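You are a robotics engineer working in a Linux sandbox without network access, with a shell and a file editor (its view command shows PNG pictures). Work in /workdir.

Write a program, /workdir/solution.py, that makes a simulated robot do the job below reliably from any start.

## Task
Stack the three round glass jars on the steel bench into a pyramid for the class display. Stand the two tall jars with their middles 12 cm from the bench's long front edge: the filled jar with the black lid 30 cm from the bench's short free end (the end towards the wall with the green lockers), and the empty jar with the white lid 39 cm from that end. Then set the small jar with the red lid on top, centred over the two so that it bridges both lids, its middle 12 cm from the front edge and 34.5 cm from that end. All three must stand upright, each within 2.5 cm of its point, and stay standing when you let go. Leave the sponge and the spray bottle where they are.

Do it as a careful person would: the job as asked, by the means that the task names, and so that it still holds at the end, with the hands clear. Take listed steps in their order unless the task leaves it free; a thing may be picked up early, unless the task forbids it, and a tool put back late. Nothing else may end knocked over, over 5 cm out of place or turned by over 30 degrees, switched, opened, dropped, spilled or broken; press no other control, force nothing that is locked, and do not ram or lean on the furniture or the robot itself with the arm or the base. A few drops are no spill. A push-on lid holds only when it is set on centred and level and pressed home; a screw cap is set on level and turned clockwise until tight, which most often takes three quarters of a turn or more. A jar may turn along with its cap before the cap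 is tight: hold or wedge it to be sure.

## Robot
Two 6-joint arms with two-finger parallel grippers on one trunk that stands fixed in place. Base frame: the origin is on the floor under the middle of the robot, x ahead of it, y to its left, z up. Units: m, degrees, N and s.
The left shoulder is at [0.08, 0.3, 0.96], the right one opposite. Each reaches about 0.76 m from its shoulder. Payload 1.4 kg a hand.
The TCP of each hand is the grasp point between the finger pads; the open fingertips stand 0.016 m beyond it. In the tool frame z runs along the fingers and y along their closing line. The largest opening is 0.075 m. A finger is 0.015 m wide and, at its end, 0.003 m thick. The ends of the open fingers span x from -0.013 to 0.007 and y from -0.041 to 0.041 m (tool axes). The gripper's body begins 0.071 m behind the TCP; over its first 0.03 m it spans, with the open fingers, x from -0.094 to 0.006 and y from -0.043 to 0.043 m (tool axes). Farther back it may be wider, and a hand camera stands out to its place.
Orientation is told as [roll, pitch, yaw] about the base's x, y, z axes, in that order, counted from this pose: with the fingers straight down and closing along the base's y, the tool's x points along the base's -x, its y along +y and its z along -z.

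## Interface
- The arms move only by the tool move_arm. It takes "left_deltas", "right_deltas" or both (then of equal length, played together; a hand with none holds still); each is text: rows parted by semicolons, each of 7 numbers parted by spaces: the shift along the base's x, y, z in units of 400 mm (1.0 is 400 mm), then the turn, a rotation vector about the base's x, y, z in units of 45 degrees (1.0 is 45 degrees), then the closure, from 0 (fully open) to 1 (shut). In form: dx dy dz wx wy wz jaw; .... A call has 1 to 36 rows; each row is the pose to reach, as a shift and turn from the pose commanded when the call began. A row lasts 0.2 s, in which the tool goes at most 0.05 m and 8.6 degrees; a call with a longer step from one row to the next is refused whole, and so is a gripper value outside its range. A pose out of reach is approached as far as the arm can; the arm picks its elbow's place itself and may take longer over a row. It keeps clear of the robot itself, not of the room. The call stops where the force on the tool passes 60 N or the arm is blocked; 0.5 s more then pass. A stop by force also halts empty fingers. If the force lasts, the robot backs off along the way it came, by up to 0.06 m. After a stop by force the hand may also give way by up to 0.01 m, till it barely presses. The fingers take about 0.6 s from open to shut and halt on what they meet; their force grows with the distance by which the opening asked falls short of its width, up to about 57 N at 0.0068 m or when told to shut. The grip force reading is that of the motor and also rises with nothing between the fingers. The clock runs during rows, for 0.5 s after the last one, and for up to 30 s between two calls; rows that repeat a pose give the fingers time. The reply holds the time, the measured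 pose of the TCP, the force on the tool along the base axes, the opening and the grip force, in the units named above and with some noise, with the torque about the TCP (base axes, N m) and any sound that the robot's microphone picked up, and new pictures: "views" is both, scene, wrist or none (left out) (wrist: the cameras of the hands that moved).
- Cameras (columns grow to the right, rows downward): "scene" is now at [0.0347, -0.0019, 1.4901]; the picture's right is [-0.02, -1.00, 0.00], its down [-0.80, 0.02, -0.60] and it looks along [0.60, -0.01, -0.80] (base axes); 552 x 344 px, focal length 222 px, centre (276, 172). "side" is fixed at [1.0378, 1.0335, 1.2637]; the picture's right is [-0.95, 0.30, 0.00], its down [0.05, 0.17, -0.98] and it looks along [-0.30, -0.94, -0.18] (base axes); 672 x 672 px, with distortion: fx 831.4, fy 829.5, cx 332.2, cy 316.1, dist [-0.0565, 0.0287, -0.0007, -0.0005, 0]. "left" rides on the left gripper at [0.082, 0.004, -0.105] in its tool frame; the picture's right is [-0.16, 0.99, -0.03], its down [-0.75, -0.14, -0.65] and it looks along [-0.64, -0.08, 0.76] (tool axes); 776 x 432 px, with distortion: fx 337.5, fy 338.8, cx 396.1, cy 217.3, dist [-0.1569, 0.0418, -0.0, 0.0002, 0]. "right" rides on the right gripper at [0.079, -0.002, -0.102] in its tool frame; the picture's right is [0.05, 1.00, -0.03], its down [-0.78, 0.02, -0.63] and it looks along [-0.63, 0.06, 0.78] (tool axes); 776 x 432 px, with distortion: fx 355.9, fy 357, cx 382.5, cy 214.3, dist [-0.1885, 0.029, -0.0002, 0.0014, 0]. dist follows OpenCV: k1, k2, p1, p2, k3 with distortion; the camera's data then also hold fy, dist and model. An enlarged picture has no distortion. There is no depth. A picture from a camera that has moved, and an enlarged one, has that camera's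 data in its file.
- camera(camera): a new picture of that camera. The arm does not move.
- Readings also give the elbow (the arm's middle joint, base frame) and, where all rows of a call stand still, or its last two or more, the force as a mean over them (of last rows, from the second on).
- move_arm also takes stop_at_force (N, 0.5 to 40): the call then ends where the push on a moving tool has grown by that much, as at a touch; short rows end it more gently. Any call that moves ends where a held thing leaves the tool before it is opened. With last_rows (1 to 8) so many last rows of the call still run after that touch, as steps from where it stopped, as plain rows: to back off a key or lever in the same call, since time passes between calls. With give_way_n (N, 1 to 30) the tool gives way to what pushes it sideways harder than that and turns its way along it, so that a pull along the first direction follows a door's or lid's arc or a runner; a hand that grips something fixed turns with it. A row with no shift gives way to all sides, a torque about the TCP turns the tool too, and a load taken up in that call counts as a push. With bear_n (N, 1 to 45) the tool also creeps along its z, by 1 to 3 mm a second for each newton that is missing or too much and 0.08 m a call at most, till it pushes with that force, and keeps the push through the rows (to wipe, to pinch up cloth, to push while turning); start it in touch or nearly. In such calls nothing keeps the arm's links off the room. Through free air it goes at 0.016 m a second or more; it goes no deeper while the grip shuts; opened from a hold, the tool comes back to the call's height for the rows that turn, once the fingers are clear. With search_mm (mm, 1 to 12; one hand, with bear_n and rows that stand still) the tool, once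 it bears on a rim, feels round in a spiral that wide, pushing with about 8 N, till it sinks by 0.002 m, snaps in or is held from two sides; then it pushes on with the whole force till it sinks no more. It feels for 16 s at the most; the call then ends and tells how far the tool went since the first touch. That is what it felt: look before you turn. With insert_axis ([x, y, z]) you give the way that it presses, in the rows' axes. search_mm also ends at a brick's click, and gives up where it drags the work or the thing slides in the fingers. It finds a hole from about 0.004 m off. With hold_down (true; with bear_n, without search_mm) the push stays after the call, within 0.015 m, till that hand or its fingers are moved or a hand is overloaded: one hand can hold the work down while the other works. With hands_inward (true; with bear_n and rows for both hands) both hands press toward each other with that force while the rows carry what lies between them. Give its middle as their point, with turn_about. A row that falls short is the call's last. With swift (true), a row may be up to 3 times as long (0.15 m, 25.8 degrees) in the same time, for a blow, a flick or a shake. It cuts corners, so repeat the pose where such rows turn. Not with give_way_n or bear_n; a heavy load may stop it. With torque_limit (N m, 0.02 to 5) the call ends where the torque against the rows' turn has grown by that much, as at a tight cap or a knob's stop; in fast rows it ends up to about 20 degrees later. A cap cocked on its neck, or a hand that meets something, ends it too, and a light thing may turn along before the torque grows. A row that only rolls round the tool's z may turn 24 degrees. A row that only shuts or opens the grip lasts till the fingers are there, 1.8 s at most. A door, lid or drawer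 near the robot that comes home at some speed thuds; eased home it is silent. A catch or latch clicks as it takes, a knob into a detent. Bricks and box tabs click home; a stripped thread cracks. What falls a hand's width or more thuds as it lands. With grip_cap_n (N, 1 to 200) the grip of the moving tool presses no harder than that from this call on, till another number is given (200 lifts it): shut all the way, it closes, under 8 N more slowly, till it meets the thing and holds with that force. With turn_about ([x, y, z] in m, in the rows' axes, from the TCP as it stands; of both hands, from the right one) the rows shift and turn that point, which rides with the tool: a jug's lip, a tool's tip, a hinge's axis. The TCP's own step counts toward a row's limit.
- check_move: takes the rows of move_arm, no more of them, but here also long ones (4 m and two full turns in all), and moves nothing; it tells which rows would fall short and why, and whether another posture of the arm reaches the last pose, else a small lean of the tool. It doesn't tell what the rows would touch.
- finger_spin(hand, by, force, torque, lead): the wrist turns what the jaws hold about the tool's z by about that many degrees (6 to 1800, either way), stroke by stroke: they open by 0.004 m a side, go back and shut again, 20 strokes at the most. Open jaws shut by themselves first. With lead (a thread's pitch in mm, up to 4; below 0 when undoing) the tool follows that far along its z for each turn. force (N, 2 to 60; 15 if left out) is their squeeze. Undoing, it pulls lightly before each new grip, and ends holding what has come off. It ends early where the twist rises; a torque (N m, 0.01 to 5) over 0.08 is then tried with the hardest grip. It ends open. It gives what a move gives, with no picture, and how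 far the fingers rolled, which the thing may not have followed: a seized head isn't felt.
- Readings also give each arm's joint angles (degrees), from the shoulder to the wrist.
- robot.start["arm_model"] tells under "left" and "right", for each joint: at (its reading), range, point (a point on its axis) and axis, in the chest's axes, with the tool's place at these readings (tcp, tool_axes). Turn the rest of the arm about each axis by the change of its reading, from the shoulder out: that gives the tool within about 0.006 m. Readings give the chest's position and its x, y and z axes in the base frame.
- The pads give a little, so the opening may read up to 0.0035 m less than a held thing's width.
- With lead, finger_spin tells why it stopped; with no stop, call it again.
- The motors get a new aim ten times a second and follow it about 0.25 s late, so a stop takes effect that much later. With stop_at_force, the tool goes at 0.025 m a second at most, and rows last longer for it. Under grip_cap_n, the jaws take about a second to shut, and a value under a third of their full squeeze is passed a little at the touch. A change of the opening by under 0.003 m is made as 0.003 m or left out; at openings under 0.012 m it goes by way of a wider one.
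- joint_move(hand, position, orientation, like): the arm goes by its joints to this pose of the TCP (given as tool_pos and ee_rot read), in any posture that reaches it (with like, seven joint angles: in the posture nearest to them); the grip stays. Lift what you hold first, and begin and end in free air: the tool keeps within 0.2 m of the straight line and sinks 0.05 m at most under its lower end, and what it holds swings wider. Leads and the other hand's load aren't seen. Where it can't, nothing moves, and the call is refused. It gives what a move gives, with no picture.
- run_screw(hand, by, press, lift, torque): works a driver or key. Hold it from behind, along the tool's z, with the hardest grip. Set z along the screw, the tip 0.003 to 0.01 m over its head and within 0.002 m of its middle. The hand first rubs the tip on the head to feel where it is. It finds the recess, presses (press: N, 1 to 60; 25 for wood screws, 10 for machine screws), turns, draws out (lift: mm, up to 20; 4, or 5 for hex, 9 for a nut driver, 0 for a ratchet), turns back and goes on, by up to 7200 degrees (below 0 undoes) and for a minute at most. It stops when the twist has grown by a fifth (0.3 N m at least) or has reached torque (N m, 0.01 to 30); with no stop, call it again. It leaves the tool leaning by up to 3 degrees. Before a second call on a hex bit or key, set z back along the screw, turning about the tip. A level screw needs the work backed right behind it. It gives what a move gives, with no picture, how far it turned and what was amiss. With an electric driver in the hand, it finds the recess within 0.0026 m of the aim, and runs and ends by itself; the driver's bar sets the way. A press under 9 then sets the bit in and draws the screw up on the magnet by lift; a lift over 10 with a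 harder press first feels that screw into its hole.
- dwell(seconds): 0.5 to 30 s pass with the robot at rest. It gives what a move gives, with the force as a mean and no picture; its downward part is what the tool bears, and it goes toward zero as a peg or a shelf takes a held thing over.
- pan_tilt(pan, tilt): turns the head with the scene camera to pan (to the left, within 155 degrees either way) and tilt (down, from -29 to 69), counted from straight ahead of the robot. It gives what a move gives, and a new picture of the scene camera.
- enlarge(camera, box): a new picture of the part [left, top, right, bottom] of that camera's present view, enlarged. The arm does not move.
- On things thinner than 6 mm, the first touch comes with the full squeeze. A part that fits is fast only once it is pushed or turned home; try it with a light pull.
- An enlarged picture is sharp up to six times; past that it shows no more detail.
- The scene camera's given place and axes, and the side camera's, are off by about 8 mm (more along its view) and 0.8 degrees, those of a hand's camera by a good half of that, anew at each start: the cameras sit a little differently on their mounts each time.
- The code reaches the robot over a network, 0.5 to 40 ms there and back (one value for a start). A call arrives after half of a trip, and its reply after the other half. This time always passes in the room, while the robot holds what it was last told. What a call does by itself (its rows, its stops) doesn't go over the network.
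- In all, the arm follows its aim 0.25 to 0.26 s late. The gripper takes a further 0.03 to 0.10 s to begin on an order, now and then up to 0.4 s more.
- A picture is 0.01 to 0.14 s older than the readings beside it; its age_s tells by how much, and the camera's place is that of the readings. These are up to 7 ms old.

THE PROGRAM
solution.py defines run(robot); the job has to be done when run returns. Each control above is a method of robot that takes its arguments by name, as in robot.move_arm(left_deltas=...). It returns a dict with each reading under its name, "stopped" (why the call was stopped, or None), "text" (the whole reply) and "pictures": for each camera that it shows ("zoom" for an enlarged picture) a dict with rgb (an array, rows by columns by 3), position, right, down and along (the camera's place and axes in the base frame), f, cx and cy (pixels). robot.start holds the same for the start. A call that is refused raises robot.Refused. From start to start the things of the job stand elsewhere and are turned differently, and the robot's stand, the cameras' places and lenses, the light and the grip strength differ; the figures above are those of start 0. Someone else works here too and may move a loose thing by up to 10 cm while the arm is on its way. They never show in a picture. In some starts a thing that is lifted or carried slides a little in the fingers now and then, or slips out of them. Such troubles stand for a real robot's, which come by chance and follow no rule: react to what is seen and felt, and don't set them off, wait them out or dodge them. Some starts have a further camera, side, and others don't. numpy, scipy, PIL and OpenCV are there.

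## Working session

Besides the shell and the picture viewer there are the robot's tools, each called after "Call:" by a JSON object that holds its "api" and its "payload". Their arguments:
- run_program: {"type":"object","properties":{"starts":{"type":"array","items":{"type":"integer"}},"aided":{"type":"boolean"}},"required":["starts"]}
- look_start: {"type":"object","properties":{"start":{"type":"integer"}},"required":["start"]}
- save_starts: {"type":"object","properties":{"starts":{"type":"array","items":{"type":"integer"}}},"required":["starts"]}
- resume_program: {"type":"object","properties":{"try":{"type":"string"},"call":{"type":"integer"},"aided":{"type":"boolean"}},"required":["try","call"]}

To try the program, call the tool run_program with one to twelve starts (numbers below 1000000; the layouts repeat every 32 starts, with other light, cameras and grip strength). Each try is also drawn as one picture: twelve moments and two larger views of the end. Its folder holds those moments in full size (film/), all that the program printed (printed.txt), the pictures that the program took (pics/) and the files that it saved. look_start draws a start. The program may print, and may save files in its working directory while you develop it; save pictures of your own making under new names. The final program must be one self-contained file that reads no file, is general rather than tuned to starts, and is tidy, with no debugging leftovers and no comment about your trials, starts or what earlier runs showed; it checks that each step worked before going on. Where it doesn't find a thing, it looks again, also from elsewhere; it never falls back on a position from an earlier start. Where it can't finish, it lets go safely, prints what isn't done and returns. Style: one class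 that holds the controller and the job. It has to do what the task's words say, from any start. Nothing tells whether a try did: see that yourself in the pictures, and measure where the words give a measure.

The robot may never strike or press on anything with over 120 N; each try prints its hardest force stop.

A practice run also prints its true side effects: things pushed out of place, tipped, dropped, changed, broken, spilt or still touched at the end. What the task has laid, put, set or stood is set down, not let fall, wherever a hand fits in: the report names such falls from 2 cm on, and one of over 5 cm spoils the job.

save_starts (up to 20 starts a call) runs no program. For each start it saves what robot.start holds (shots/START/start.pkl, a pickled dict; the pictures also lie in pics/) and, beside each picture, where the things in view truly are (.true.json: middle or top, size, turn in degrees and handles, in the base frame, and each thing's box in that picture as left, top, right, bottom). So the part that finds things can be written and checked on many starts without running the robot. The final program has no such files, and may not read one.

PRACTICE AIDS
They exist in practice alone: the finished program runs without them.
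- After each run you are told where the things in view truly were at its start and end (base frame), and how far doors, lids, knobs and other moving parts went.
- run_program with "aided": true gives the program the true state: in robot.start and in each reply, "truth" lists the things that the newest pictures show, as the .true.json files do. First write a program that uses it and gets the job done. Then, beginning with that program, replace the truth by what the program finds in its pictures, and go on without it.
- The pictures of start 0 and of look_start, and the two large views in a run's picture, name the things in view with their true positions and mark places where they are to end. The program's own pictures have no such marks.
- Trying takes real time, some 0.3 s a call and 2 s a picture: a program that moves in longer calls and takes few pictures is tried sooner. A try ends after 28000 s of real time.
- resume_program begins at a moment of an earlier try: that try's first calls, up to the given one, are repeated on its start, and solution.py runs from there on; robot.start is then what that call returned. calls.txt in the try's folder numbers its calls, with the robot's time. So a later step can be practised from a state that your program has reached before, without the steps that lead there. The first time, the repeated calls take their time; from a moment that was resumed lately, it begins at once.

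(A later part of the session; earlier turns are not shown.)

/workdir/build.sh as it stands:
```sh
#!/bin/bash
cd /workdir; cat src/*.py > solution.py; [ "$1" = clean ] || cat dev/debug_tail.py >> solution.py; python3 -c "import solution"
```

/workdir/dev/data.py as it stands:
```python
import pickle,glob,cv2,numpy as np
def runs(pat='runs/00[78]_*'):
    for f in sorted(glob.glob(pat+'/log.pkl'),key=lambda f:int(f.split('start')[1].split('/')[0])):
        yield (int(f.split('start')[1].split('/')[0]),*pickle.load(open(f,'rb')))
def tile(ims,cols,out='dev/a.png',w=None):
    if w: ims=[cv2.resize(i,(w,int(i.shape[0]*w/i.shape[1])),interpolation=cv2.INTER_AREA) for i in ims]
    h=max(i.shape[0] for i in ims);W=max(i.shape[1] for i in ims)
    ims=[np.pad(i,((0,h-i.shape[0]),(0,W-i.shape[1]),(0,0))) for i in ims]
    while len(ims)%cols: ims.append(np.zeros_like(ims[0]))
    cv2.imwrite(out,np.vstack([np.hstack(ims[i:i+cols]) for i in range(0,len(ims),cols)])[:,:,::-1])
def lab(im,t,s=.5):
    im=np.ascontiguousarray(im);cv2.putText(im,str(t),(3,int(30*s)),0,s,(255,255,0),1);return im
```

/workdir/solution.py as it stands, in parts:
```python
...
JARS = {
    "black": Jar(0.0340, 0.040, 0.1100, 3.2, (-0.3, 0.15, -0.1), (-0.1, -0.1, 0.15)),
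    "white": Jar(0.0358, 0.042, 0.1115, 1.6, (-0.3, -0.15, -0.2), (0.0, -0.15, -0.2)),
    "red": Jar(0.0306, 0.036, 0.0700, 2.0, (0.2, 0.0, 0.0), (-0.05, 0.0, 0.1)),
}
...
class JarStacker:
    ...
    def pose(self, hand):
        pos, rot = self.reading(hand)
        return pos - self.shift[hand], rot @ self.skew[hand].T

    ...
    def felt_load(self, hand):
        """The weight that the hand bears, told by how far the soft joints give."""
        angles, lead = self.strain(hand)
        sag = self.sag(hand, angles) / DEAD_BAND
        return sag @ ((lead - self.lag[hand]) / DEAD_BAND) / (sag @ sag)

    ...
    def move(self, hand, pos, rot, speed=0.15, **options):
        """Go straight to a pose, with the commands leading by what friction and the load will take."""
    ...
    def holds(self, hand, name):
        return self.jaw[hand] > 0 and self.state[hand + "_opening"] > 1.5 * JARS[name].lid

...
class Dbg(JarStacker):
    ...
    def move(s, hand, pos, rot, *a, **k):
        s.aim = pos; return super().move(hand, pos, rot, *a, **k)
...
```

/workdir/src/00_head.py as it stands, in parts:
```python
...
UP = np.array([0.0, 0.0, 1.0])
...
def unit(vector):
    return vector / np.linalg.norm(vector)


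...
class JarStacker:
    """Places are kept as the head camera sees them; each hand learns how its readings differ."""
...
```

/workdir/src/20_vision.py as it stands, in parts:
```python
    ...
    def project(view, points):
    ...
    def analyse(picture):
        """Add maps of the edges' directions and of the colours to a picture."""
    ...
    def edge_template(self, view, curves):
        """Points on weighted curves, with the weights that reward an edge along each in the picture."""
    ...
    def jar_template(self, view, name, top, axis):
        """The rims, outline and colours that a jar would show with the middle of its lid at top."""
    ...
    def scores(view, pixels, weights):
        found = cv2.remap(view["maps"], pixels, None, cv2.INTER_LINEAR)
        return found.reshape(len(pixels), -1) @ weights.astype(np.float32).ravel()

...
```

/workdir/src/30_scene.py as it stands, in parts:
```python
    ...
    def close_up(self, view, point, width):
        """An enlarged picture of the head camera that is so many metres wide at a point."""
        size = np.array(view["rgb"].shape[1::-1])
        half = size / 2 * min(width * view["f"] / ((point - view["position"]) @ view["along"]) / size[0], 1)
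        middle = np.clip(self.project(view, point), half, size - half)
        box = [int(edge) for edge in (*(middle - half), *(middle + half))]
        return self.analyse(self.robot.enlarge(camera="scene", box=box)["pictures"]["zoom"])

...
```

```bash
cd /workdir; cut -c1-140 runs/011_start5/dbg.txt
```

```text
  6   zoom black 0.69 -38,4,32
  7   zoom red 0.74 -25,-8,30
  8   zoom white 0.59 -36,-7,30
  8 SURVEY t9 size 1.012 black 304,284 red 547,174 white 484,290 clutter 3
  8 CARRY black to 298,120 right cost 0.3 dip 34 yaw [24, 24] via 301,202
 11   fingers 0.57 -7.3,-0.5,10.2
 11   sight 0.41 rel 98.0,-5.4,-79.2 shift -2.4,-8.2,-21.5 skew [1.5 0.7] 
 13   fingers 0.59 -7.5,-0.6,9.7
 13   sight 0.07 rel 66.1,-1.5,-17.2 shift -2.5,-8.9,-21.5 skew [1.5 0.7] LOST
 18   zoom black -0.02 1,26,-29
 19   zoom black 0.71 -3,2,2
 20   zoom red 0.75 -0,0,-0
 21   zoom white 0.59 1,0,-1
 21 SURVEY t29 size 1.012 black 355,253 red 547,174 white 484,290 clutter 3
 21 CARRY black to 298,120 right cost 0.3 dip 38 yaw [24, 24] via 327,186
 24   fingers 0.59 -7.5,-0.6,9.7
 24   sight 0.47 rel 99.2,-12.5,-79.4 shift -1.0,-12.5,-20.8 skew [1.4 0.7] 
 26   fingers 0.65 -7.8,-0.3,10.3
 26   sight 0.64 rel 63.8,-0.4,-17.4 shift -2.7,-11.8,-19.8 skew [1.5 0.7] 
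 28   sight 0.65 rel 35.4,2.2,-0.9 shift -2.8,-11.8,-19.5 skew [1.5 0.7] 
 30   sight 0.65 rel 33.9,0.7,-2.1 shift -3.3,-9.5,-19.2 skew [1.5 0.7] 
 32   sight 0.61 rel 20.8,1.7,2.0 shift -3.2,-8.6,-19.1 skew [1.5 0.7] 
 34   sight 0.60 rel 19.9,1.1,-0.2 shift -3.2,-8.2,-19.1 skew [1.5 0.7] 
 36   sight 0.46 rel -0.2,-1.0,0.1 shift -3.4,-7.9,-18.8 skew [1.5 0.7] 
 37   send err 0,1,-0 z 104 load 0.0 felt 0.2 open 67.2 jar-tcp -1,-0,8 xy 595,-39 foot 0 h 110 
 38   send err -0,1,-0 z 106 load 3.2 felt 3.0 open 67.2 jar-tcp -1,0,6 xy 595,-38 foot 0 h 110 
 39   send err -6,-4,-22 z 108 load 3.2 felt 5.2 open 67.2 jar-tcp -5,-0,9 xy 584,-44 foot -1 h 116 
 40   send err -8,-2,-20 z 110 load 5.2 felt 7.6 open 67.2 jar-tcp -5,-2,7 xy 583,-44 foot -1 h 116 
 41   send err -4,-3,-13 z 117 load 7.6 felt 9.6 open 67.2 jar-tcp -5,0,6 xy 587,-43 foot 5 h 116 
 42   send err -1,2,-5 z 124 load 9.6 felt 10.0 open 67.2 jar-tcp -3,-1,4 xy 592,-39 foot 14 h 112 
 43   send err -2,2,-2 z 127 load 9.6 felt 10.2 open 67.2 jar-tcp -4,1,6 xy 528,-74 foot 19 h 112 
 44   send err -1,0,-3 z 126 load 9.6 felt 9.8 open 67.2 jar-tcp -4,2,6 xy 529,-75 foot 18 h 112 
 45   send err -1,1,-1 z 129 load 9.6 felt 9.9 open 67.2 jar-tcp -4,1,6 xy 466,-111 foot 22 h 111 
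 46   send err -1,0,-1 z 112 load 9.6 felt 10.3 open 67.2 jar-tcp -3,0,7 xy 467,-113 foot 6 h 111 
 47   send err 4,1,5 z 106 load 9.6 felt 8.9 open 67.2 jar-tcp -2,2,7 xy 473,-111 foot 0 h 111 
 48   send err 1,2,-2 z 103 load 0.0 felt 0.1 open 67.2 jar-tcp -1,1,9 xy 474,-110 foot 0 h 110 
 49   send err 1,2,-2 z 103 load 0.0 felt -0.0 open 75.0 jar-tcp -2,1,9 xy 474,-110 foot 0 h 110 
 50   send err -0,-1,3 z 128 load 0.0 felt -0.0 open 75.0 jar-tcp 24,13,-16 xy 474,-110 foot 0 h 110 
 54   zoom black 0.71 3,2,-1
 55   zoom red 0.74 0,-0,-0
 56   zoom white 0.59 1,0,-1
 56 SURVEY t73 size 1.012 black 300,123 red 547,174 white 484,290 clutter 3
 56 CARRY white to 392,120 left cost 0.6 dip 38 yaw [-24, -30] via 473,250
 59   fingers 0.57 1.6,-3.8,-0.3
 59   sight 0.52 rel 109.4,-9.2,-82.8 shift 8.8,-6.2,-25.2 skew [-2.8  0.4] 
 61   fingers 0.61 0.9,-4.5,0.5
 61   sight 0.39 rel 63.7,-0.3,-15.4 shift 7.4,-5.6,-22.9 skew [-2.9  0.4] 
 63   sight 0.38 rel 36.0,-1.9,-2.9 shift 7.8,-6.2,-22.5 skew [-2.9  0.4] 
 65   sight 0.38 rel 36.6,0.7,-3.1 shift 9.1,-6.7,-22.6 skew [-2.9  0.4] 
 67   sight 0.33 rel 18.8,-0.0,1.1 shift 7.0,-6.7,-21.7 skew [-2.9  0.4] 
 69   sight 0.47 rel -0.2,-0.1,1.5 shift 6.8,-7.2,-21.4 skew [-2.9  0.4] 
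 70   send err 0,-0,-1 z 104 load 0.0 felt -0.1 open 70.6 jar-tcp -2,-1,11 xy 617,91 foot 0 h 108 
 71   send err -1,1,-1 z 105 load 1.6 felt 2.3 open 70.6 jar-tcp -3,-2,12 xy 615,91 foot 0 h 109 
 72   send err 6,-1,3 z 134 load 1.6 felt 0.5 open 0.0 jar-tcp -9,-4,-18 xy 616,86 foot 0 h 108 stopped in row 5 (left hand): the held thing
 73   send err 6,-2,3 z 134 load 0.0 felt 0.5 open 75.0 jar-tcp -8,-4,-18 xy 616,86 foot 0 h 108 
 74   send err 0,-0,-1 z 155 load 0.0 felt -0.0 open 75.0 jar-tcp 17,-15,-39 xy 616,86 foot 0 h 108 
 78   zoom black 0.71 -0,0,0
 79   zoom red 0.75 0,0,-0
 80   zoom white 0.12 -17,-12,4
 81   zoom white 0.60 1,-5,-1
 81 SURVEY t102 size 1.012 black 300,123 red 547,174 white 479,289 clutter 3
 81 CARRY white to 392,120 left cost 0.6 dip 38 yaw [-24, -30] via 470,249
 84   sight 0.54 rel 101.1,2.2,-64.1 shift 7.9,-4.0,-24.0 skew [-3.9  0.8] 
 86   sight 0.41 rel 65.1,1.6,-19.1 shift 8.4,-2.4,-23.0 skew [-2.8  0.7] 
 88   sight 0.38 rel 34.6,-3.5,-1.4 shift 7.1,-6.0,-21.2 skew [-2.8  0.7] 
 90   sight 0.42 rel 35.9,-0.9,-2.8 shift 5.5,-6.1,-21.4 skew [-2.8  0.7] 
 92   sight 0.38 rel 22.8,3.2,-0.8 shift 7.3,-4.9,-21.8 skew [-2.8  0.7] 
 94   sight 0.40 rel 18.3,-0.7,-0.4 shift 6.1,-3.6,-22.3 skew [-2.8  0.7] 
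 96   sight 0.48 rel -0.2,-1.0,1.2 shift 6.1,-6.6,-20.8 skew [-2.8  0.7] 
 97   send err 1,0,-1 z 105 load 0.0 felt 0.1 open 69.7 jar-tcp -2,-2,11 xy 617,86 foot 0 h 108 
 98   send err -1,-0,-1 z 106 load 1.6 felt 1.6 open 69.7 jar-tcp -2,-1,10 xy 616,87 foot 0 h 109 
 99   send err -1,1,-8 z 123 load 1.6 felt 2.4 open 69.7 jar-tcp -3,-1,11 xy 614,87 foot 16 h 111 
100   send err -0,-2,-4 z 127 load 2.4 felt 2.3 open 69.7 jar-tcp -2,-1,10 xy 616,85 foot 20 h 109 
101   send err 0,1,-2 z 129 load 2.3 felt 2.6 open 69.7 jar-tcp -3,-2,10 xy 616,87 foot 22 h 110 
102   send err -1,-1,-4 z 127 load 2.3 felt 1.9 open 69.7 jar-tcp -3,-1,10 xy 576,71 foot 20 h 109 
103   send err 0,2,0 z 131 load 2.3 felt 2.6 open 69.7 jar-tcp -3,-3,11 xy 577,73 foot 26 h 109 
104   send err 1,-1,-1 z 130 load 2.3 felt 2.5 open 69.7 jar-tcp -3,-3,11 xy 460,-24 foot 24 h 109 
105   send err 0,0,0 z 113 load 2.3 felt 2.7 open 69.7 jar-tcp -3,-2,10 xy 459,-23 foot 7 h 109 
106   send err 2,-3,4 z 105 load 2.3 felt 2.0 open 69.7 jar-tcp -2,-2,11 xy 462,-26 foot 0 h 109 
107   send err 1,-1,0 z 104 load 0.0 felt -0.1 open 69.7 jar-tcp -2,-3,11 xy 463,-28 foot 0 h 108 
108   send err 0,-1,-0 z 104 load 0.0 felt 0.2 open 75.0 jar-tcp -1,-3,12 xy 463,-28 foot 0 h 108 
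109   send err 1,-0,2 z 127 load 0.0 felt -0.3 open 75.0 jar-tcp 22,-17,-12 xy 463,-28 foot 0 h 108 
113   zoom black 0.70 1,-0,-1
114   zoom red 0.74 0,0,-0
115   zoom white 0.60 3,-7,-2
115 SURVEY t144 size 1.012 black 300,123 red 547,174 white 385,120 clutter 3
115 CARRY red to 342,121 left cost 1.1 dip 38 yaw [-24, -36] via 484,153
118   sight 0.63 rel 101.3,4.7,-61.7 shift 8.5,-2.3,-23.2 skew [-3.5  1.4] 
120   sight 0.64 rel 64.9,2.0,-17.5 shift 8.2,-1.2,-22.2 skew [-3.4  1.5] 
122   sight 0.63 rel 36.4,-2.9,-2.0 shift 8.7,-4.3,-22.5 skew [-3.4  1.5] 
124   sight 0.63 rel 35.1,-0.5,-5.0 shift 8.6,-4.3,-22.0 skew [-3.4  1.5] 
126   sight 0.61 rel 18.4,-0.6,-0.4 shift 8.4,-4.9,-22.4 skew [-3.4  1.5] 
128   sight 0.60 rel -0.6,0.8,0.9 shift 8.2,-5.2,-22.4 skew [-3.4  1.5] 
129   send err 1,-1,-1 z 63 load 0.0 felt -0.4 open 60.2 jar-tcp -3,-0,13 xy 496,139 foot 0 h 70 
130   send err -0,-0,-1 z 64 load 2.0 felt 2.1 open 60.2 jar-tcp -3,0,13 xy 495,139 foot 0 h 71 
131   send err -6,2,-10 z 79 load 2.0 felt 3.8 open 60.2 jar-tcp -4,-1,14 xy 487,141 foot 13 h 75 
132   send err 1,1,2 z 90 load 3.8 felt 3.5 open 60.2 jar-tcp -4,-1,12 xy 495,140 foot 26 h 71 
133   send err -2,-1,-1 z 88 load 3.8 felt 3.9 open 60.2 jar-tcp -3,-0,12 xy 480,74 foot 24 h 71 
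134   send err 1,-0,-1 z 200 load 3.8 felt 3.7 open 60.2 jar-tcp -4,-3,12 xy 482,72 foot 136 h 71 
135   send err 1,-1,1 z 203 load 3.8 felt 4.1 open 60.2 jar-tcp -3,-3,11 xy 470,-74 foot 137 h 71 
136   send err 2,-1,1 z 184 load 3.8 felt 4.0 open 60.2 jar-tcp -5,-5,10 xy 469,-75 foot 118 h 71 
137   send err 2,-3,6 z 178 load 3.8 felt 2.5 open 60.2 jar-tcp -3,-3,10 xy 471,-76 foot 111 h 72 
138   send err -1,1,-1 z 176 load 0.0 felt 0.2 open 60.2 jar-tcp -3,-3,12 xy 470,-75 foot 111 h 71 
139   send err -0,1,-1 z 176 load 0.0 felt 0.4 open 75.0 jar-tcp -4,-5,11 xy 470,-77 foot 110 h 72 
140   send err 0,-0,1 z 199 load 0.0 felt -0.3 open 75.0 jar-tcp 18,-21,-12 xy 470,-77 foot 110 h 72 
144   zoom black 0.52 0,0,0
145   zoom red 0.73 0,-9,-1
146   zoom white 0.59 -1,1,-0
146 SURVEY t184 size 1.012 black 300,123 red 334,120^ white 386,119 clutter 3
```

View /workdir/runs/011_start5/film.png

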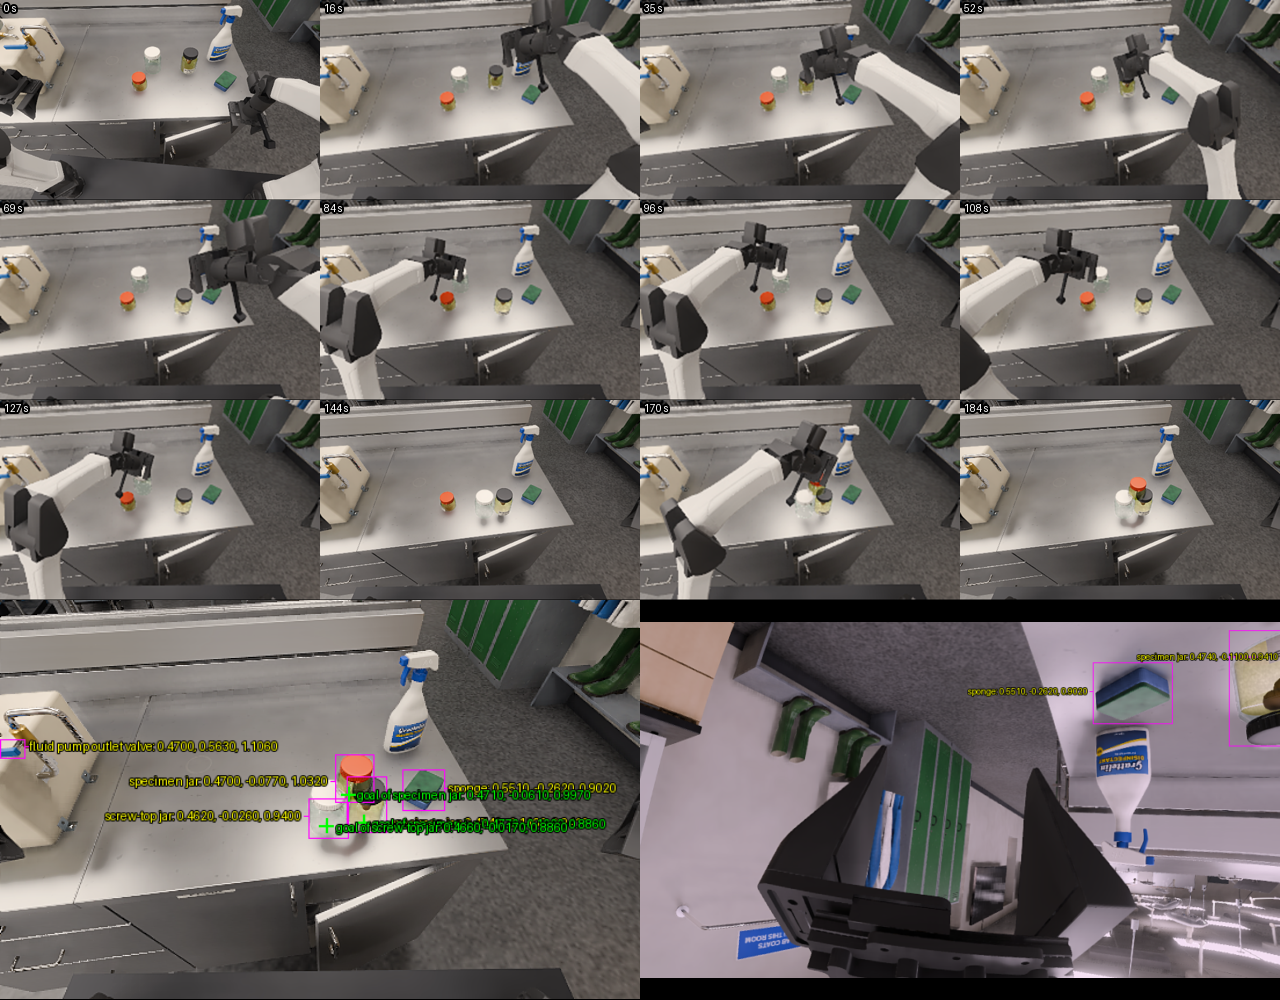

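```bash
cd /workdir && grep -hE "SURVEY|CARRY|LOST|stopped|RESET" runs/011_start[02]/dbg.txt | cut -c1-170; cat > dev/fits.py <<'E'
import sys;sys.path.insert(0,'dev')
from data import *
exec(''.join(open(f).read() for f in sorted(glob.glob('src/*.py'))))
m=JarStacker.__new__(JarStacker);m.random=np.random.default_rng(0)
def load(pat):
    for f in sorted(glob.glob(pat+'/matches.pkl')):
        for d in pickle.load(open(f,'rb')):
            d['run']=f.split('/')[1];d['png']=d['view']['rgb'];yield d
def view_of(d): return dict(d['view'],rgb=cv2.imdecode(d['png'],1))
def draw(d,r=None,k=1.6,size=(330,300)):
    v=view_of(d);m.size=d['size'];sc,top,ax=r or d['r'];hand='dist' in v
    if not hand: k=1
    im=cv2.resize(v['rgb'],None,fx=k,fy=k,interpolation=cv2.INTER_CUBIC);P,W=m.jar_template(v,d['name'],top,ax)
    for u in (m.project(v,P[:-24])+.5)*k-.5: cv2.circle(im,(int(u[0]+.5),int(u[1]+.5)),0,(0,255,255) if d['name']=='red' else (255,0,0),-1)
    u=m.project(v,top-.03*UP)*k;im=cv2.getRectSubPix(im,size,(float(u[0]),float(u[1])))
    return lab(im[::-1,::-1] if hand else im,f"{d['run'][9:]}:{d['call']} {sc:.2f}")
if __name__=='__main__':
    D=[d for d in load(sys.argv[1]) if eval(sys.argv[2],dict(d,hand='dist' in d['view'],score=d['r'][0]))]
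    D=sorted(D,key=lambda d:d['r'][0])[:int(sys.argv[3])];tile([draw(d) for d in D],min(5,len(D)))
E
python3 dev/fits.py 'runs/011*' "hand and name=='white'" 10
```

```text
  8 SURVEY t9 size 0.990 black 294,276 red 591,132 white 499,301 clutter 3
  8 CARRY black to 298,120 right cost 0.4 dip 30 yaw [18, 24] via 296,198
 36 SURVEY t48 size 0.990 black 298,124 red 591,132 white 498,301 clutter 3
 36 CARRY white to 390,120 left cost 1.3 dip 22 yaw [-12, -24] via 464,210
 67 SURVEY t88 size 0.990 black 298,124 red 591,132 white 394,125 clutter 3
 67 CARRY red to 346,124 left cost 1.2 dip 38 yaw [-18, -30] via 488,108
 84   send err 14,-3,29 z 117 load 3.4 felt -0.6 open 0.0 jar-tcp -11,3,-58 xy 552,198 foot 0 h 68 stopped in row 4 (left hand): the held thing left the tool; the command
 93 SURVEY t117 size 0.990 black 298,124 red 587,132 white 394,125 clutter 3
 93 CARRY red to 346,124 left cost 1.2 dip 38 yaw [-18, -30] via 485,87
109   send err 13,-5,28 z 115 load 3.7 felt -0.4 open 0.0 jar-tcp -2,21,-57 xy 513,110 foot 0 h 68 stopped in row 8 (left hand): the held thing left the tool; the command
119 SURVEY t148 size 0.990 black 298,124 red 498,95 white 394,125 clutter 3
119 CARRY red to 346,124 left cost 1.0 dip 38 yaw [-24, -30] via 482,88
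134   send err 14,-7,31 z 118 load 3.8 felt -0.6 open 0.0 jar-tcp -10,5,-60 xy 516,105 foot 0 h 68 stopped in row 3 (left hand): the held thing left the tool; the command
143 SURVEY t176 size 0.990 black 298,124 red 493,99 white 394,125 clutter 3
143 CARRY red to 346,124 left cost 1.0 dip 38 yaw [-24, -30] via 500,109
172 SURVEY t215 size 0.990 black 298,124 red 344,126^ white 394,128 clutter 3
  8 SURVEY t9 size 1.001 black 226,255 red 498,124 white 459,269 clutter 3
  8 CARRY black to 298,120 right cost 0.3 dip 38 yaw [18, 24] via 282,189
 41 SURVEY t54 size 1.001 black 302,124 red 498,124 white 459,269 clutter 3
 41 CARRY white to 394,120 left cost 0.5 dip 38 yaw [-30, -30] via 443,256
 73 SURVEY t93 size 1.001 black 302,124 red 498,124 white 389,122 clutter 3
 73 CARRY red to 346,123 left cost 1.0 dip 38 yaw [-24, -30] via 483,107
106 SURVEY t134 size 1.001 black 302,124 red 339,119^ white 390,123 clutter 3
```

View /workdir/dev/a.png

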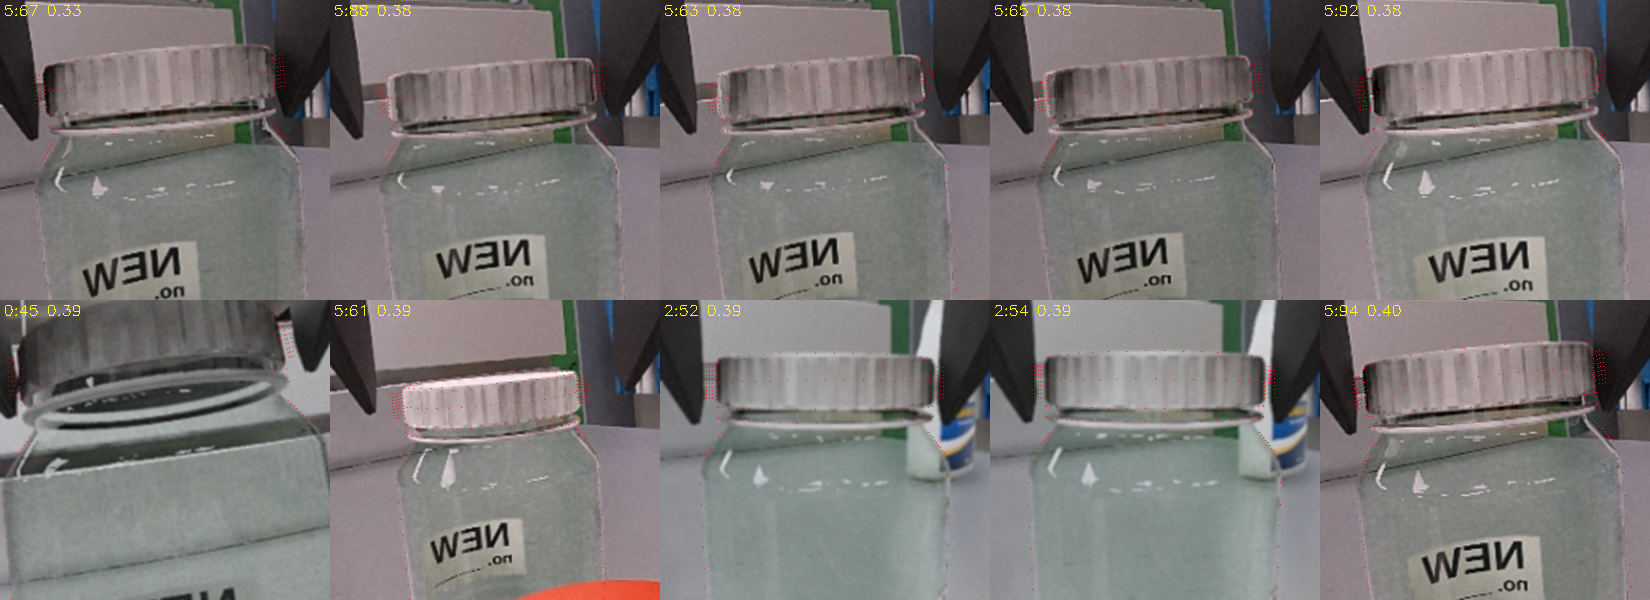

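```bash
cd /workdir && awk '$1>=78 && $1<=168' runs/011_start0/dbg.txt | grep -E "send" | grep -v "open 75" | cut -c1-125
```

```text
 81   send err 1,0,-2 z 60 load 0.0 felt 0.1 open 59.2 jar-tcp 2,3,-2 xy 553,202 foot 0 h 68 
 82   send err 1,0,-1 z 62 load 2.0 felt 2.2 open 59.2 jar-tcp 1,2,-3 xy 553,201 foot 0 h 68 
 83   send err -7,1,-15 z 73 load 2.0 felt 3.4 open 59.2 jar-tcp -1,4,-1 xy 542,203 foot 9 h 72 
 84   send err 14,-3,29 z 117 load 3.4 felt -0.6 open 0.0 jar-tcp -11,3,-58 xy 552,198 foot 0 h 68 stopped in row 4 (left han
105   send err -0,-0,-2 z 61 load 0.0 felt 0.3 open 58.8 jar-tcp 2,3,-2 xy 551,197 foot 0 h 68 
106   send err 0,-0,-1 z 62 load 2.0 felt 1.8 open 58.8 jar-tcp 2,2,-3 xy 551,196 foot 0 h 69 
107   send err -7,2,-15 z 72 load 2.0 felt 3.7 open 58.8 jar-tcp -0,3,-2 xy 542,199 foot 7 h 73 
108   send err -0,-1,-2 z 85 load 3.7 felt 3.7 open 58.8 jar-tcp 1,3,-4 xy 550,196 foot 21 h 70 
109   send err 13,-5,28 z 115 load 3.7 felt -0.4 open 0.0 jar-tcp -2,21,-57 xy 513,110 foot 0 h 68 stopped in row 8 (left han
131   send err -2,-1,-0 z 62 load 0.0 felt 0.3 open 58.8 jar-tcp 2,3,-4 xy 512,109 foot 0 h 68 
132   send err -1,-1,-0 z 64 load 2.0 felt 2.0 open 58.8 jar-tcp 2,4,-6 xy 511,110 foot 0 h 68 
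133   send err -7,2,-14 z 74 load 2.0 felt 3.8 open 58.8 jar-tcp 0,3,-4 xy 505,113 foot 7 h 73 
134   send err 14,-7,31 z 118 load 3.8 felt -0.6 open 0.0 jar-tcp -10,5,-60 xy 516,105 foot 0 h 68 stopped in row 3 (left han
155   send err 2,-1,1 z 63 load 0.0 felt -0.2 open 59.0 jar-tcp -0,3,-6 xy 516,104 foot 0 h 68 
156   send err -1,0,-0 z 64 load 2.0 felt 2.4 open 59.2 jar-tcp -1,4,-6 xy 515,105 foot -1 h 70 
157   send err -4,2,-11 z 77 load 2.0 felt 3.5 open 59.2 jar-tcp -3,4,-6 xy 508,108 foot 10 h 72 
158   send err 1,-1,-0 z 87 load 3.5 felt 3.4 open 59.2 jar-tcp -1,4,-7 xy 514,105 foot 21 h 70 
159   send err 1,0,1 z 88 load 3.5 felt 3.5 open 59.0 jar-tcp -1,3,-6 xy 525,111 foot 24 h 69 
160   send err 1,-0,1 z 199 load 3.5 felt 3.3 open 59.0 jar-tcp -1,4,-6 xy 526,112 foot 134 h 69 
161   send err 1,-0,-0 z 198 load 3.5 felt 3.3 open 59.0 jar-tcp 1,6,-9 xy 538,-40 foot 129 h 70 
162   send err 2,0,-2 z 179 load 3.5 felt 3.9 open 59.0 jar-tcp -1,4,-10 xy 539,-42 foot 109 h 71 
163   send err 3,-3,9 z 178 load 3.5 felt 2.8 open 59.0 jar-tcp 2,4,-10 xy 542,-45 foot 109 h 70 
164   send err 0,-0,-2 z 175 load 0.0 felt 0.4 open 59.0 jar-tcp 2,6,-7 xy 542,-43 foot 108 h 71 
```

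```bash
cd /workdir && cat > dev/ed.py <<'E'
def sub(f,a,b):
    import glob
    f=glob.glob(f'/workdir/src/{f}*')[0] if f.isdigit() else f
    s=open(f).read();assert s.count(a)==1,(s.count(a),a);open(f,'w').write(s.replace(a,b))
E
python3 - <<'E'
import sys;sys.path.insert(0,'dev');from ed import sub
sub('50',"""        for _ in range(4):
            if not (self.holds(hand, name) and self.move(hand, pos, rot, 0.04)):""","""        for _ in range(9):
            if not (self.holds(hand, name) and self.move(hand, pos, rot, 0.04)):""")
sub('50',"np.clip(self.felt_load(hand), 0.0, 3 * JARS[name].weight)","np.clip(self.felt_load(hand), 0.0, PAYLOAD)")
sub('50',"""        for height in (0.008, -0.004):
            if not (self.holds(hand, name) and self.move(hand, pos + height * UP, rot, 0.025)):
                return
        self.load[hand] = 0.0
        for _ in range(5):
            before = self.pose(hand)[0]
            self.move(hand, before - 0.001 * UP, rot)
            if not self.holds(hand, name) or self.pose(hand)[0][2] > before[2] - 0.003:
                return
""","""        for height in pos[2] + np.arange(0.01, -0.03, -0.007):
            if not (self.move(hand, np.append(pos[:2], height), rot, 0.025) and self.holds(hand, name)):
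                return
            if self.pose(hand)[0][2] > height + 0.004:
                break
        self.move(hand, np.append(pos[:2], self.pose(hand)[0][2] - 0.001), rot)
        self.load[hand] = 0.0
        for _ in range(5):
            before = self.pose(hand)[0]
            self.move(hand, before - 0.001 * UP, rot)
            if not self.holds(hand, name) or self.pose(hand)[0][2] > before[2] - 0.004:
                return
""")
sub('00',"0.1100, 3.2","0.1100, 5.0");sub('00',"0.1115, 1.6","0.1115, 2.2");sub('00',"0.0700, 2.0","0.0700, 3.0")
sub('00',"GRIP_DEPTH = 0.007","PAYLOAD = 16.0\nGRIP_DEPTH = 0.007")
E
grep -h "send" runs/011_*/dbg.txt | awk '{print $8}' | uniq | tr '\n' ' '
./build.sh; cat >> solution.py <<'E'

APPROACH = ((0.065, 0.02), (0.036, 0.003), (0.02, -0.002), (-0.005, -0.006))
CARRY_HEIGHT=0.02
E
```

```text
0.0 3.2 0.0 1.6 0.7 0.0 2.0 3.4 0.0 2.0 3.7 0.0 2.0 3.8 0.0 2.0 3.5 0.0 3.2 3.8 4.0 3.9 0.0 1.6 0.0 2.0 4.1 0.0 3.2 5.2 7.6 9.6 0.0 1.6 0.0 1.6 2.4 2.3 0.0 2.0 3.8 0.0 
```

Call:
{"api": "run_program", "payload": {"starts": [0], "aided": true}}

```text
start 0: the program ran to its end; ended at 249 s after 200 calls; force stops 0; side effects: none; picture: runs/012_start0/film.png
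truly, at the start (base frame, m): specimen jar middle [0.689, -0.098, 0.921], turned -91.0 degrees; fluid worktop top [0.751, 0.048, 0.867], turned -91.0 degrees; screw-top jar middle [0.719, 0.106, 0.92], turned 85.0 degrees; specimen jar middle [0.552, 0.202, 0.901], turned 90.0 degrees; sponge middle [0.516, -0.232, 0.883]; lid middle [0.719, 0.106, 0.969], turned 85.0 degrees; fluid pump outlet valve middle [0.625, 0.557, 1.083], turned to -0.0 degrees (shut 0.0, open 90.0); fluid cupboard left door middle [0.46, 0.275, 0.469], turned to 0.0 degrees (shut 0.0, open 100.0); fluid cupboard right door middle [0.451, -0.165, 0.469], turned to 0.0 degrees (shut 0.0, open 100.0)
truly, at the end (base frame, m): specimen jar middle [0.529, -0.089, 0.921], turned -89.0 degrees; fluid worktop top [0.751, 0.048, 0.867], turned -91.0 degrees; screw-top jar middle [0.537, 0.0, 0.92], turned 62.0 degrees; specimen jar middle [0.533, -0.044, 1.01], turned 57.0 degrees; sponge middle [0.516, -0.232, 0.883]; fluid pump outlet valve middle [0.625, 0.557, 1.083], turned to -0.0 degrees (shut 0.0, open 90.0)
truly, parts that move: fluid pump outlet valve turns from 0 (shut) to 90 (open) degrees: -0 at the start, -0 to -0 on the way, -0 at the end; fluid cupboard left door turns from 0 (shut) to 100 (open) degrees: 0 at the start, 0 to 0 on the way, 0 at the end; fluid cupboard right door turns from 0 (shut) to 100 (open) degrees: 0 at the start, 0 to 0 on the way, 0 at the end; second disinfectant bottle trigger turns from 0 (shut) to 20 (open) degrees: -0 at the start, -0 to -0 on the way, -0 at the end
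The pyramid stands.
```

```bash
cd /workdir && grep -E "send|CARRY|SURVEY|LOST" runs/012_start0/dbg.txt | grep -v "open 75" | sed 's/send //; s/jar-tcp//' | cut -c1-112
```

```text
  8 SURVEY t9 size 0.990 black 294,275 red 591,132 white 499,301 clutter 3
  8 CARRY black to 298,120 right cost 0.4 dip 30 yaw [18, 24] via 296,198
 20   err 1,0,1 z 97 load 0.0 felt 0.1 open 65.0  -4,0,6 xy 689,-98 foot 0 h 108 
 21   err 5,1,10 z 109 load 5.0 felt 3.8 open 65.0  -3,1,4 xy 695,-96 foot 7 h 111 
 22   err 7,4,19 z 141 load 5.0 felt 2.9 open 65.0  -1,-0,4 xy 693,-97 foot 37 h 113 
 23   err -1,-2,-5 z 117 load 2.9 felt 3.5 open 65.0  -5,-0,6 xy 681,-102 foot 18 h 110 
 24   err 1,3,1 z 123 load 3.5 felt 2.9 open 65.0  -3,-3,2 xy 685,-100 foot 22 h 108 
 25   err 2,3,4 z 126 load 3.5 felt 3.0 open 65.0  -3,-3,4 xy 609,-96 foot 26 h 109 
 26   err 2,-0,2 z 124 load 3.5 felt 3.2 open 65.0  -3,-2,5 xy 608,-97 foot 25 h 109 
 27   err 3,2,4 z 126 load 3.5 felt 3.2 open 65.0  -2,-4,6 xy 532,-93 foot 28 h 109 
 28   err 3,-1,5 z 112 load 3.5 felt 3.1 open 64.8  -5,-3,7 xy 536,-92 foot 14 h 110 
 29   err 1,1,2 z 113 load 3.5 felt 3.4 open 64.8  -4,-5,5 xy 534,-92 foot 14 h 109 
 30   err -6,-1,-14 z 97 load 0.0 felt 2.2 open 64.8  -7,-6,10 xy 525,-94 foot -1 h 113 
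 31   err 0,-0,0 z 96 load 0.0 felt 0.3 open 64.8  -5,-4,7 xy 527,-92 foot 0 h 108 
 32   err 0,0,1 z 97 load 0.0 felt 0.1 open 74.8  -5,-4,6 xy 527,-92 foot 0 h 108 
 33   err -0,-1,1 z 120 load 0.0 felt 0.0 open 74.8  21,8,-17 xy 527,-92 foot 0 h 108 
 39 SURVEY t52 size 0.990 black 296,114 red 591,132 white 498,301 clutter 3
 39 CARRY white to 390,120 left cost 1.3 dip 22 yaw [-12, -18] via 444,210
 59   err 1,-1,1 z 98 load 0.0 felt -0.4 open 68.2  -2,3,-1 xy 719,106 foot 0 h 106 
 60   err 3,-3,14 z 115 load 2.2 felt 1.5 open 68.2  -0,4,-3 xy 724,105 foot 13 h 108 
 61   err 4,-1,10 z 134 load 2.2 felt 1.3 open 68.2  -1,1,-2 xy 719,106 foot 32 h 108 
 62   err 1,-1,3 z 127 load 1.3 felt 1.2 open 68.2  -1,4,-4 xy 715,108 foot 26 h 106 
 63   err 3,0,2 z 125 load 1.3 felt 0.9 open 68.0  -1,5,-22 xy 625,59 foot 5 h 107 
 64   err 2,0,0 z 124 load 1.3 felt 1.1 open 68.0  -2,6,-22 xy 623,60 foot 4 h 107 
 65   err 1,-1,5 z 128 load 1.3 felt 0.9 open 68.0  -0,6,-22 xy 532,8 foot 9 h 106 
 66   err 2,-2,10 z 118 load 1.3 felt 0.2 open 68.0  -1,3,-20 xy 538,2 foot -1 h 108 
 67   err 1,-1,2 z 119 load 1.3 felt 1.1 open 68.0  -3,5,-22 xy 535,5 foot -1 h 107 
 68   err 0,-1,-1 z 117 load 0.0 felt -0.1 open 68.0  -2,5,-20 xy 536,4 foot -1 h 107 
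 76 SURVEY t96 size 0.990 black 296,114 red 591,132 white 392,120 clutter 3
 76 CARRY red to 344,117 left cost 1.1 dip 38 yaw [-18, -30] via 487,104
 88   err -1,0,0 z 57 load 0.0 felt 0.0 open 58.6  -2,4,2 xy 552,201 foot 0 h 68 
 89   err -0,-1,0 z 59 load 3.0 felt 2.9 open 58.6  -3,3,1 xy 551,200 foot -1 h 70 
 90   err -2,2,-4 z 78 load 3.0 felt 3.2 open 58.6  -3,2,1 xy 545,203 foot 18 h 70 
 91   err -2,-2,-3 z 80 load 3.2 felt 3.6 open 58.4  -3,4,1 xy 545,201 foot 20 h 70 
 92   err -1,-1,-3 z 79 load 3.2 felt 3.2 open 58.4  -2,7,1 xy 516,102 foot 19 h 71 
 93   err 1,0,-6 z 187 load 3.2 felt 2.9 open 58.4  -3,4,1 xy 517,100 foot 127 h 70 
 94   err 0,72,22 z 214 load 3.2 felt 0.4 open 0.0  -2,79,-156 xy 526,103 foot 0 h 68 stopped in row 5 (left han
105 SURVEY t129 size 0.990 black 278,112 red 491,108 white 372,167 clutter 3
105 CARRY black to 298,120 right cost 0.4 dip 38 yaw [24, 24] via 288,96
119   err 0,1,-1 z 95 load 0.0 felt -0.2 open 66.0  -3,-4,10 xy 525,-109 foot 0 h 108 
120   err 6,3,12 z 109 load 5.0 felt 3.3 open 64.2  -5,-5,10 xy 528,-107 foot 3 h 119 
121   err 7,3,14 z 136 load 5.0 felt 2.1 open 64.2  -5,-3,10 xy 525,-108 foot 29 h 120 
122   err 0,1,-1 z 121 load 2.1 felt 2.0 open 64.2  -7,-6,10 xy 516,-113 foot 20 h 115 
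123   err -2,0,-7 z 115 load 2.1 felt 2.3 open 63.6  -9,-6,8 xy 495,-104 foot 11 h 116 
124   err -2,-1,-5 z 117 load 2.1 felt 2.4 open 63.6  -9,-5,9 xy 496,-104 foot 12 h 117 
125   err -3,-1,-6 z 116 load 2.1 felt 2.0 open 63.6  -9,-5,10 xy 519,-94 foot 12 h 117 
126   err -1,1,-3 z 101 load 2.1 felt 1.9 open 63.6  -9,-6,10 xy 525,-91 foot -3 h 118 
127   err 3,0,4 z 102 load 2.1 felt 1.5 open 63.6  -8,-5,11 xy 530,-90 foot -3 h 119 
128   err 1,3,1 z 102 load 2.1 felt 1.3 open 63.6  -8,-6,10 xy 529,-89 foot -3 h 119 
129   err 0,1,-0 z 101 load 0.0 felt 0.0 open 63.6  -8,-7,11 xy 529,-89 foot -3 h 118 
137 SURVEY t169 size 0.990 black 299,116 red 491,108 white 373,167 clutter 3
137 CARRY white to 391,120 left cost 1.3 dip 38 yaw [-36, -42] via 403,183
151   err 0,0,-1 z 97 load 0.0 felt -0.2 open 69.6  -1,8,1 xy 582,-17 foot 0 h 106 
152   err 1,-1,2 z 101 load 2.2 felt 1.8 open 69.6  -2,8,0 xy 583,-19 foot 3 h 107 
153   err 4,-0,10 z 133 load 2.2 felt 0.8 open 69.6  -1,5,0 xy 582,-18 foot 33 h 109 
154   err -1,-1,4 z 127 load 0.8 felt 1.1 open 67.6  -3,10,-2 xy 576,-14 foot 27 h 107 
155   err -1,-1,-2 z 121 load 0.8 felt 1.0 open 67.6  -4,6,-1 xy 591,12 foot 21 h 108 
156   err 1,-0,-3 z 121 load 0.8 felt 1.0 open 67.6  -5,6,-1 xy 592,13 foot 20 h 108 
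157   err -1,0,-3 z 121 load 0.8 felt 0.7 open 67.6  -3,10,-1 xy 529,7 foot 20 h 108 
158   err -2,-2,-3 z 103 load 0.8 felt 0.8 open 67.6  -3,10,0 xy 531,2 foot 4 h 108 
159   err 0,-1,-0 z 99 load 0.8 felt 1.0 open 67.6  -4,8,-1 xy 532,1 foot -1 h 108 
160   err 5,-2,7 z 99 load 0.8 felt -0.3 open 67.6  -3,6,0 xy 538,-2 foot -1 h 109 
161   err 1,-1,2 z 100 load 0.8 felt 0.5 open 67.6  -4,7,-1 xy 533,0 foot -1 h 108 
162   err -1,-1,-0 z 98 load 0.0 felt 0.2 open 67.6  -3,10,-1 xy 533,2 foot -1 h 107 
170 SURVEY t209 size 0.990 black 299,116 red 491,108 white 390,117 clutter 3
170 CARRY red to 345,116 left cost 0.9 dip 38 yaw [-24, -30] via 477,90
182   err 0,-0,-1 z 56 load 0.0 felt -0.0 open 58.4  -3,5,2 xy 526,103 foot 0 h 68 
183   err 0,-1,0 z 58 load 3.0 felt 2.8 open 58.2  -3,7,-0 xy 526,104 foot 0 h 68 
184   err -1,1,-3 z 79 load 3.0 felt 3.4 open 58.2  -4,5,1 xy 519,106 foot 20 h 70 
185   err -2,-1,-3 z 79 load 3.0 felt 3.3 open 58.2  -3,7,0 xy 501,93 foot 21 h 69 
186   err -0,1,-4 z 189 load 3.0 felt 2.9 open 58.2  -4,5,2 xy 502,92 foot 131 h 70 
187   err -1,2,-4 z 189 load 3.0 felt 3.3 open 58.2  -1,8,-0 xy 525,-37 foot 128 h 71 
188   err -0,2,-3 z 173 load 3.0 felt 4.1 open 58.2  -4,6,0 xy 528,-41 foot 111 h 72 
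189   err 2,-2,1 z 170 load 3.0 felt 3.1 open 58.2  -1,8,-2 xy 533,-43 foot 108 h 70 
190   err 4,-1,8 z 170 load 3.0 felt 2.5 open 58.2  -2,6,-1 xy 534,-45 foot 109 h 70 
191   err 1,-1,-0 z 169 load 3.0 felt 2.5 open 58.2  -1,8,-1 xy 532,-42 foot 109 h 69 
192   err 2,-0,-0 z 168 load 0.0 felt -0.2 open 58.2  -2,6,0 xy 533,-44 foot 109 h 69 
200 SURVEY t249 size 0.990 black 299,116 red 343,117^ white 389,121 clutter 3
```

```bash
cd /workdir && cat > dev/t_prof.py <<'E'
from fits import *
np.set_printoptions(precision=2,suppress=True,linewidth=200)
def resp(v,curves):
    P,W=m.edge_template(v,[(c,1) for c in curves]);return m.scores(v,m.project(v,P)[None],W)[0]
def peaks(x,y): return ' '.join(f'{x[i]*1e3:.1f}:{y[i]:.2f}' for i in range(1,len(x)-1) if y[i]>y[i-1] and y[i]>=y[i+1] and y[i]>.2)
D=[d for d in load('runs/01[12]*') if 'dist' in d['view'] and d['r'][0]>.3]
drops=np.arange(-.003,.027,.0004);rad=np.arange(.026,.046,.0002);H=[(.002,.007),(.008,.013),(.0215,.0235),(.025,.027),(.029,.031),(.036,.05),(.05,.065)]
for n in JARS:
    A=[];B=[];O=[]
    for d in [d for d in D if d['name']==n][::2]:
        v=m.analyse(view_of(d));_,top,ax=d['r'];s=d['size'];eye=v['position']-top;ab=eye@ax;near=unit(eye-ab*ax);side=np.cross(ax,near);dist=eye@near
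        S=lambda r,h,a:top-np.reshape(h,(-1,1))*ax+np.reshape(r,(-1,1))*(np.cos(np.reshape(a,(-1,1)))*near+np.sin(np.reshape(a,(-1,1)))*side)
        A.append([resp(v,[S(JARS[n].lid*s,h,np.linspace(-1,1,15))]) for h in drops])
        row=[]
        for h in H:
            sl=.65 if .024<h[0]<.033 else 0;hh=np.linspace(*h,4);row.append([resp(v,[S(r*s+sl*(hh-hh.mean()),hh,k*np.arccos((r*s-sl*(ab+h[0]))/dist)) for k in(-1,1)]) for r in rad])
        B.append(row)
    print(n,len(A),'rims',peaks(drops,np.mean(A,0)))
    for h,b in zip(H,np.mean(B,0)): print('   ',h,peaks(rad,b))
E
python3 dev/t_prof.py; grep -h -A1 "sight" runs/01[12]*/dbg.txt | grep "send" | grep -v "open 75" | awk '{print $12}' | sort | tr '\n' ' '
```

```text
black 15 rims 0.2:0.77 15.0:0.44 16.2:0.39 18.2:0.71
    (0.002, 0.007) 34.0:0.69
    (0.008, 0.013) 30.0:0.27 34.0:0.76
    (0.0215, 0.0235) 
    (0.025, 0.027) 34.6:0.43
    (0.029, 0.031) 35.2:0.31 37.8:0.51
    (0.036, 0.05) 36.4:0.48 38.8:0.39 39.6:0.43
    (0.05, 0.065) 32.0:0.30 33.8:0.27 34.4:0.26 36.4:0.75 39.6:0.45
white 21 rims 0.2:0.60 15.0:0.43 18.2:0.52 20.2:0.36
    (0.002, 0.007) 26.2:0.22 27.8:0.20 29.8:0.21 33.6:0.25 35.8:0.67
    (0.008, 0.013) 33.6:0.24 35.8:0.75
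    (0.0215, 0.0235) 
    (0.025, 0.027) 33.0:0.25 35.8:0.40
    (0.029, 0.031) 38.8:0.34
    (0.036, 0.05) 41.4:0.49
    (0.05, 0.065) 41.6:0.41
red 22 rims 0.6:0.77 15.0:0.44 16.2:0.42 18.2:0.70
    (0.002, 0.007) 30.6:0.80
    (0.008, 0.013) 30.6:0.88
    (0.0215, 0.0235) 28.6:0.21
    (0.025, 0.027) 27.6:0.25 31.0:0.59
    (0.029, 0.031) 29.2:0.30 31.0:0.29 33.8:0.64
    (0.036, 0.05) 30.6:0.26 32.6:0.74 35.6:0.49
    (0.05, 0.065) 30.6:0.26 32.6:0.69 35.8:0.50
58.4 58.6 58.8 58.8 59.0 59.2 59.8 60.2 65.0 65.6 66.0 66.4 67.2 68.2 68.8 69.6 69.6 69.7 70.6 
```

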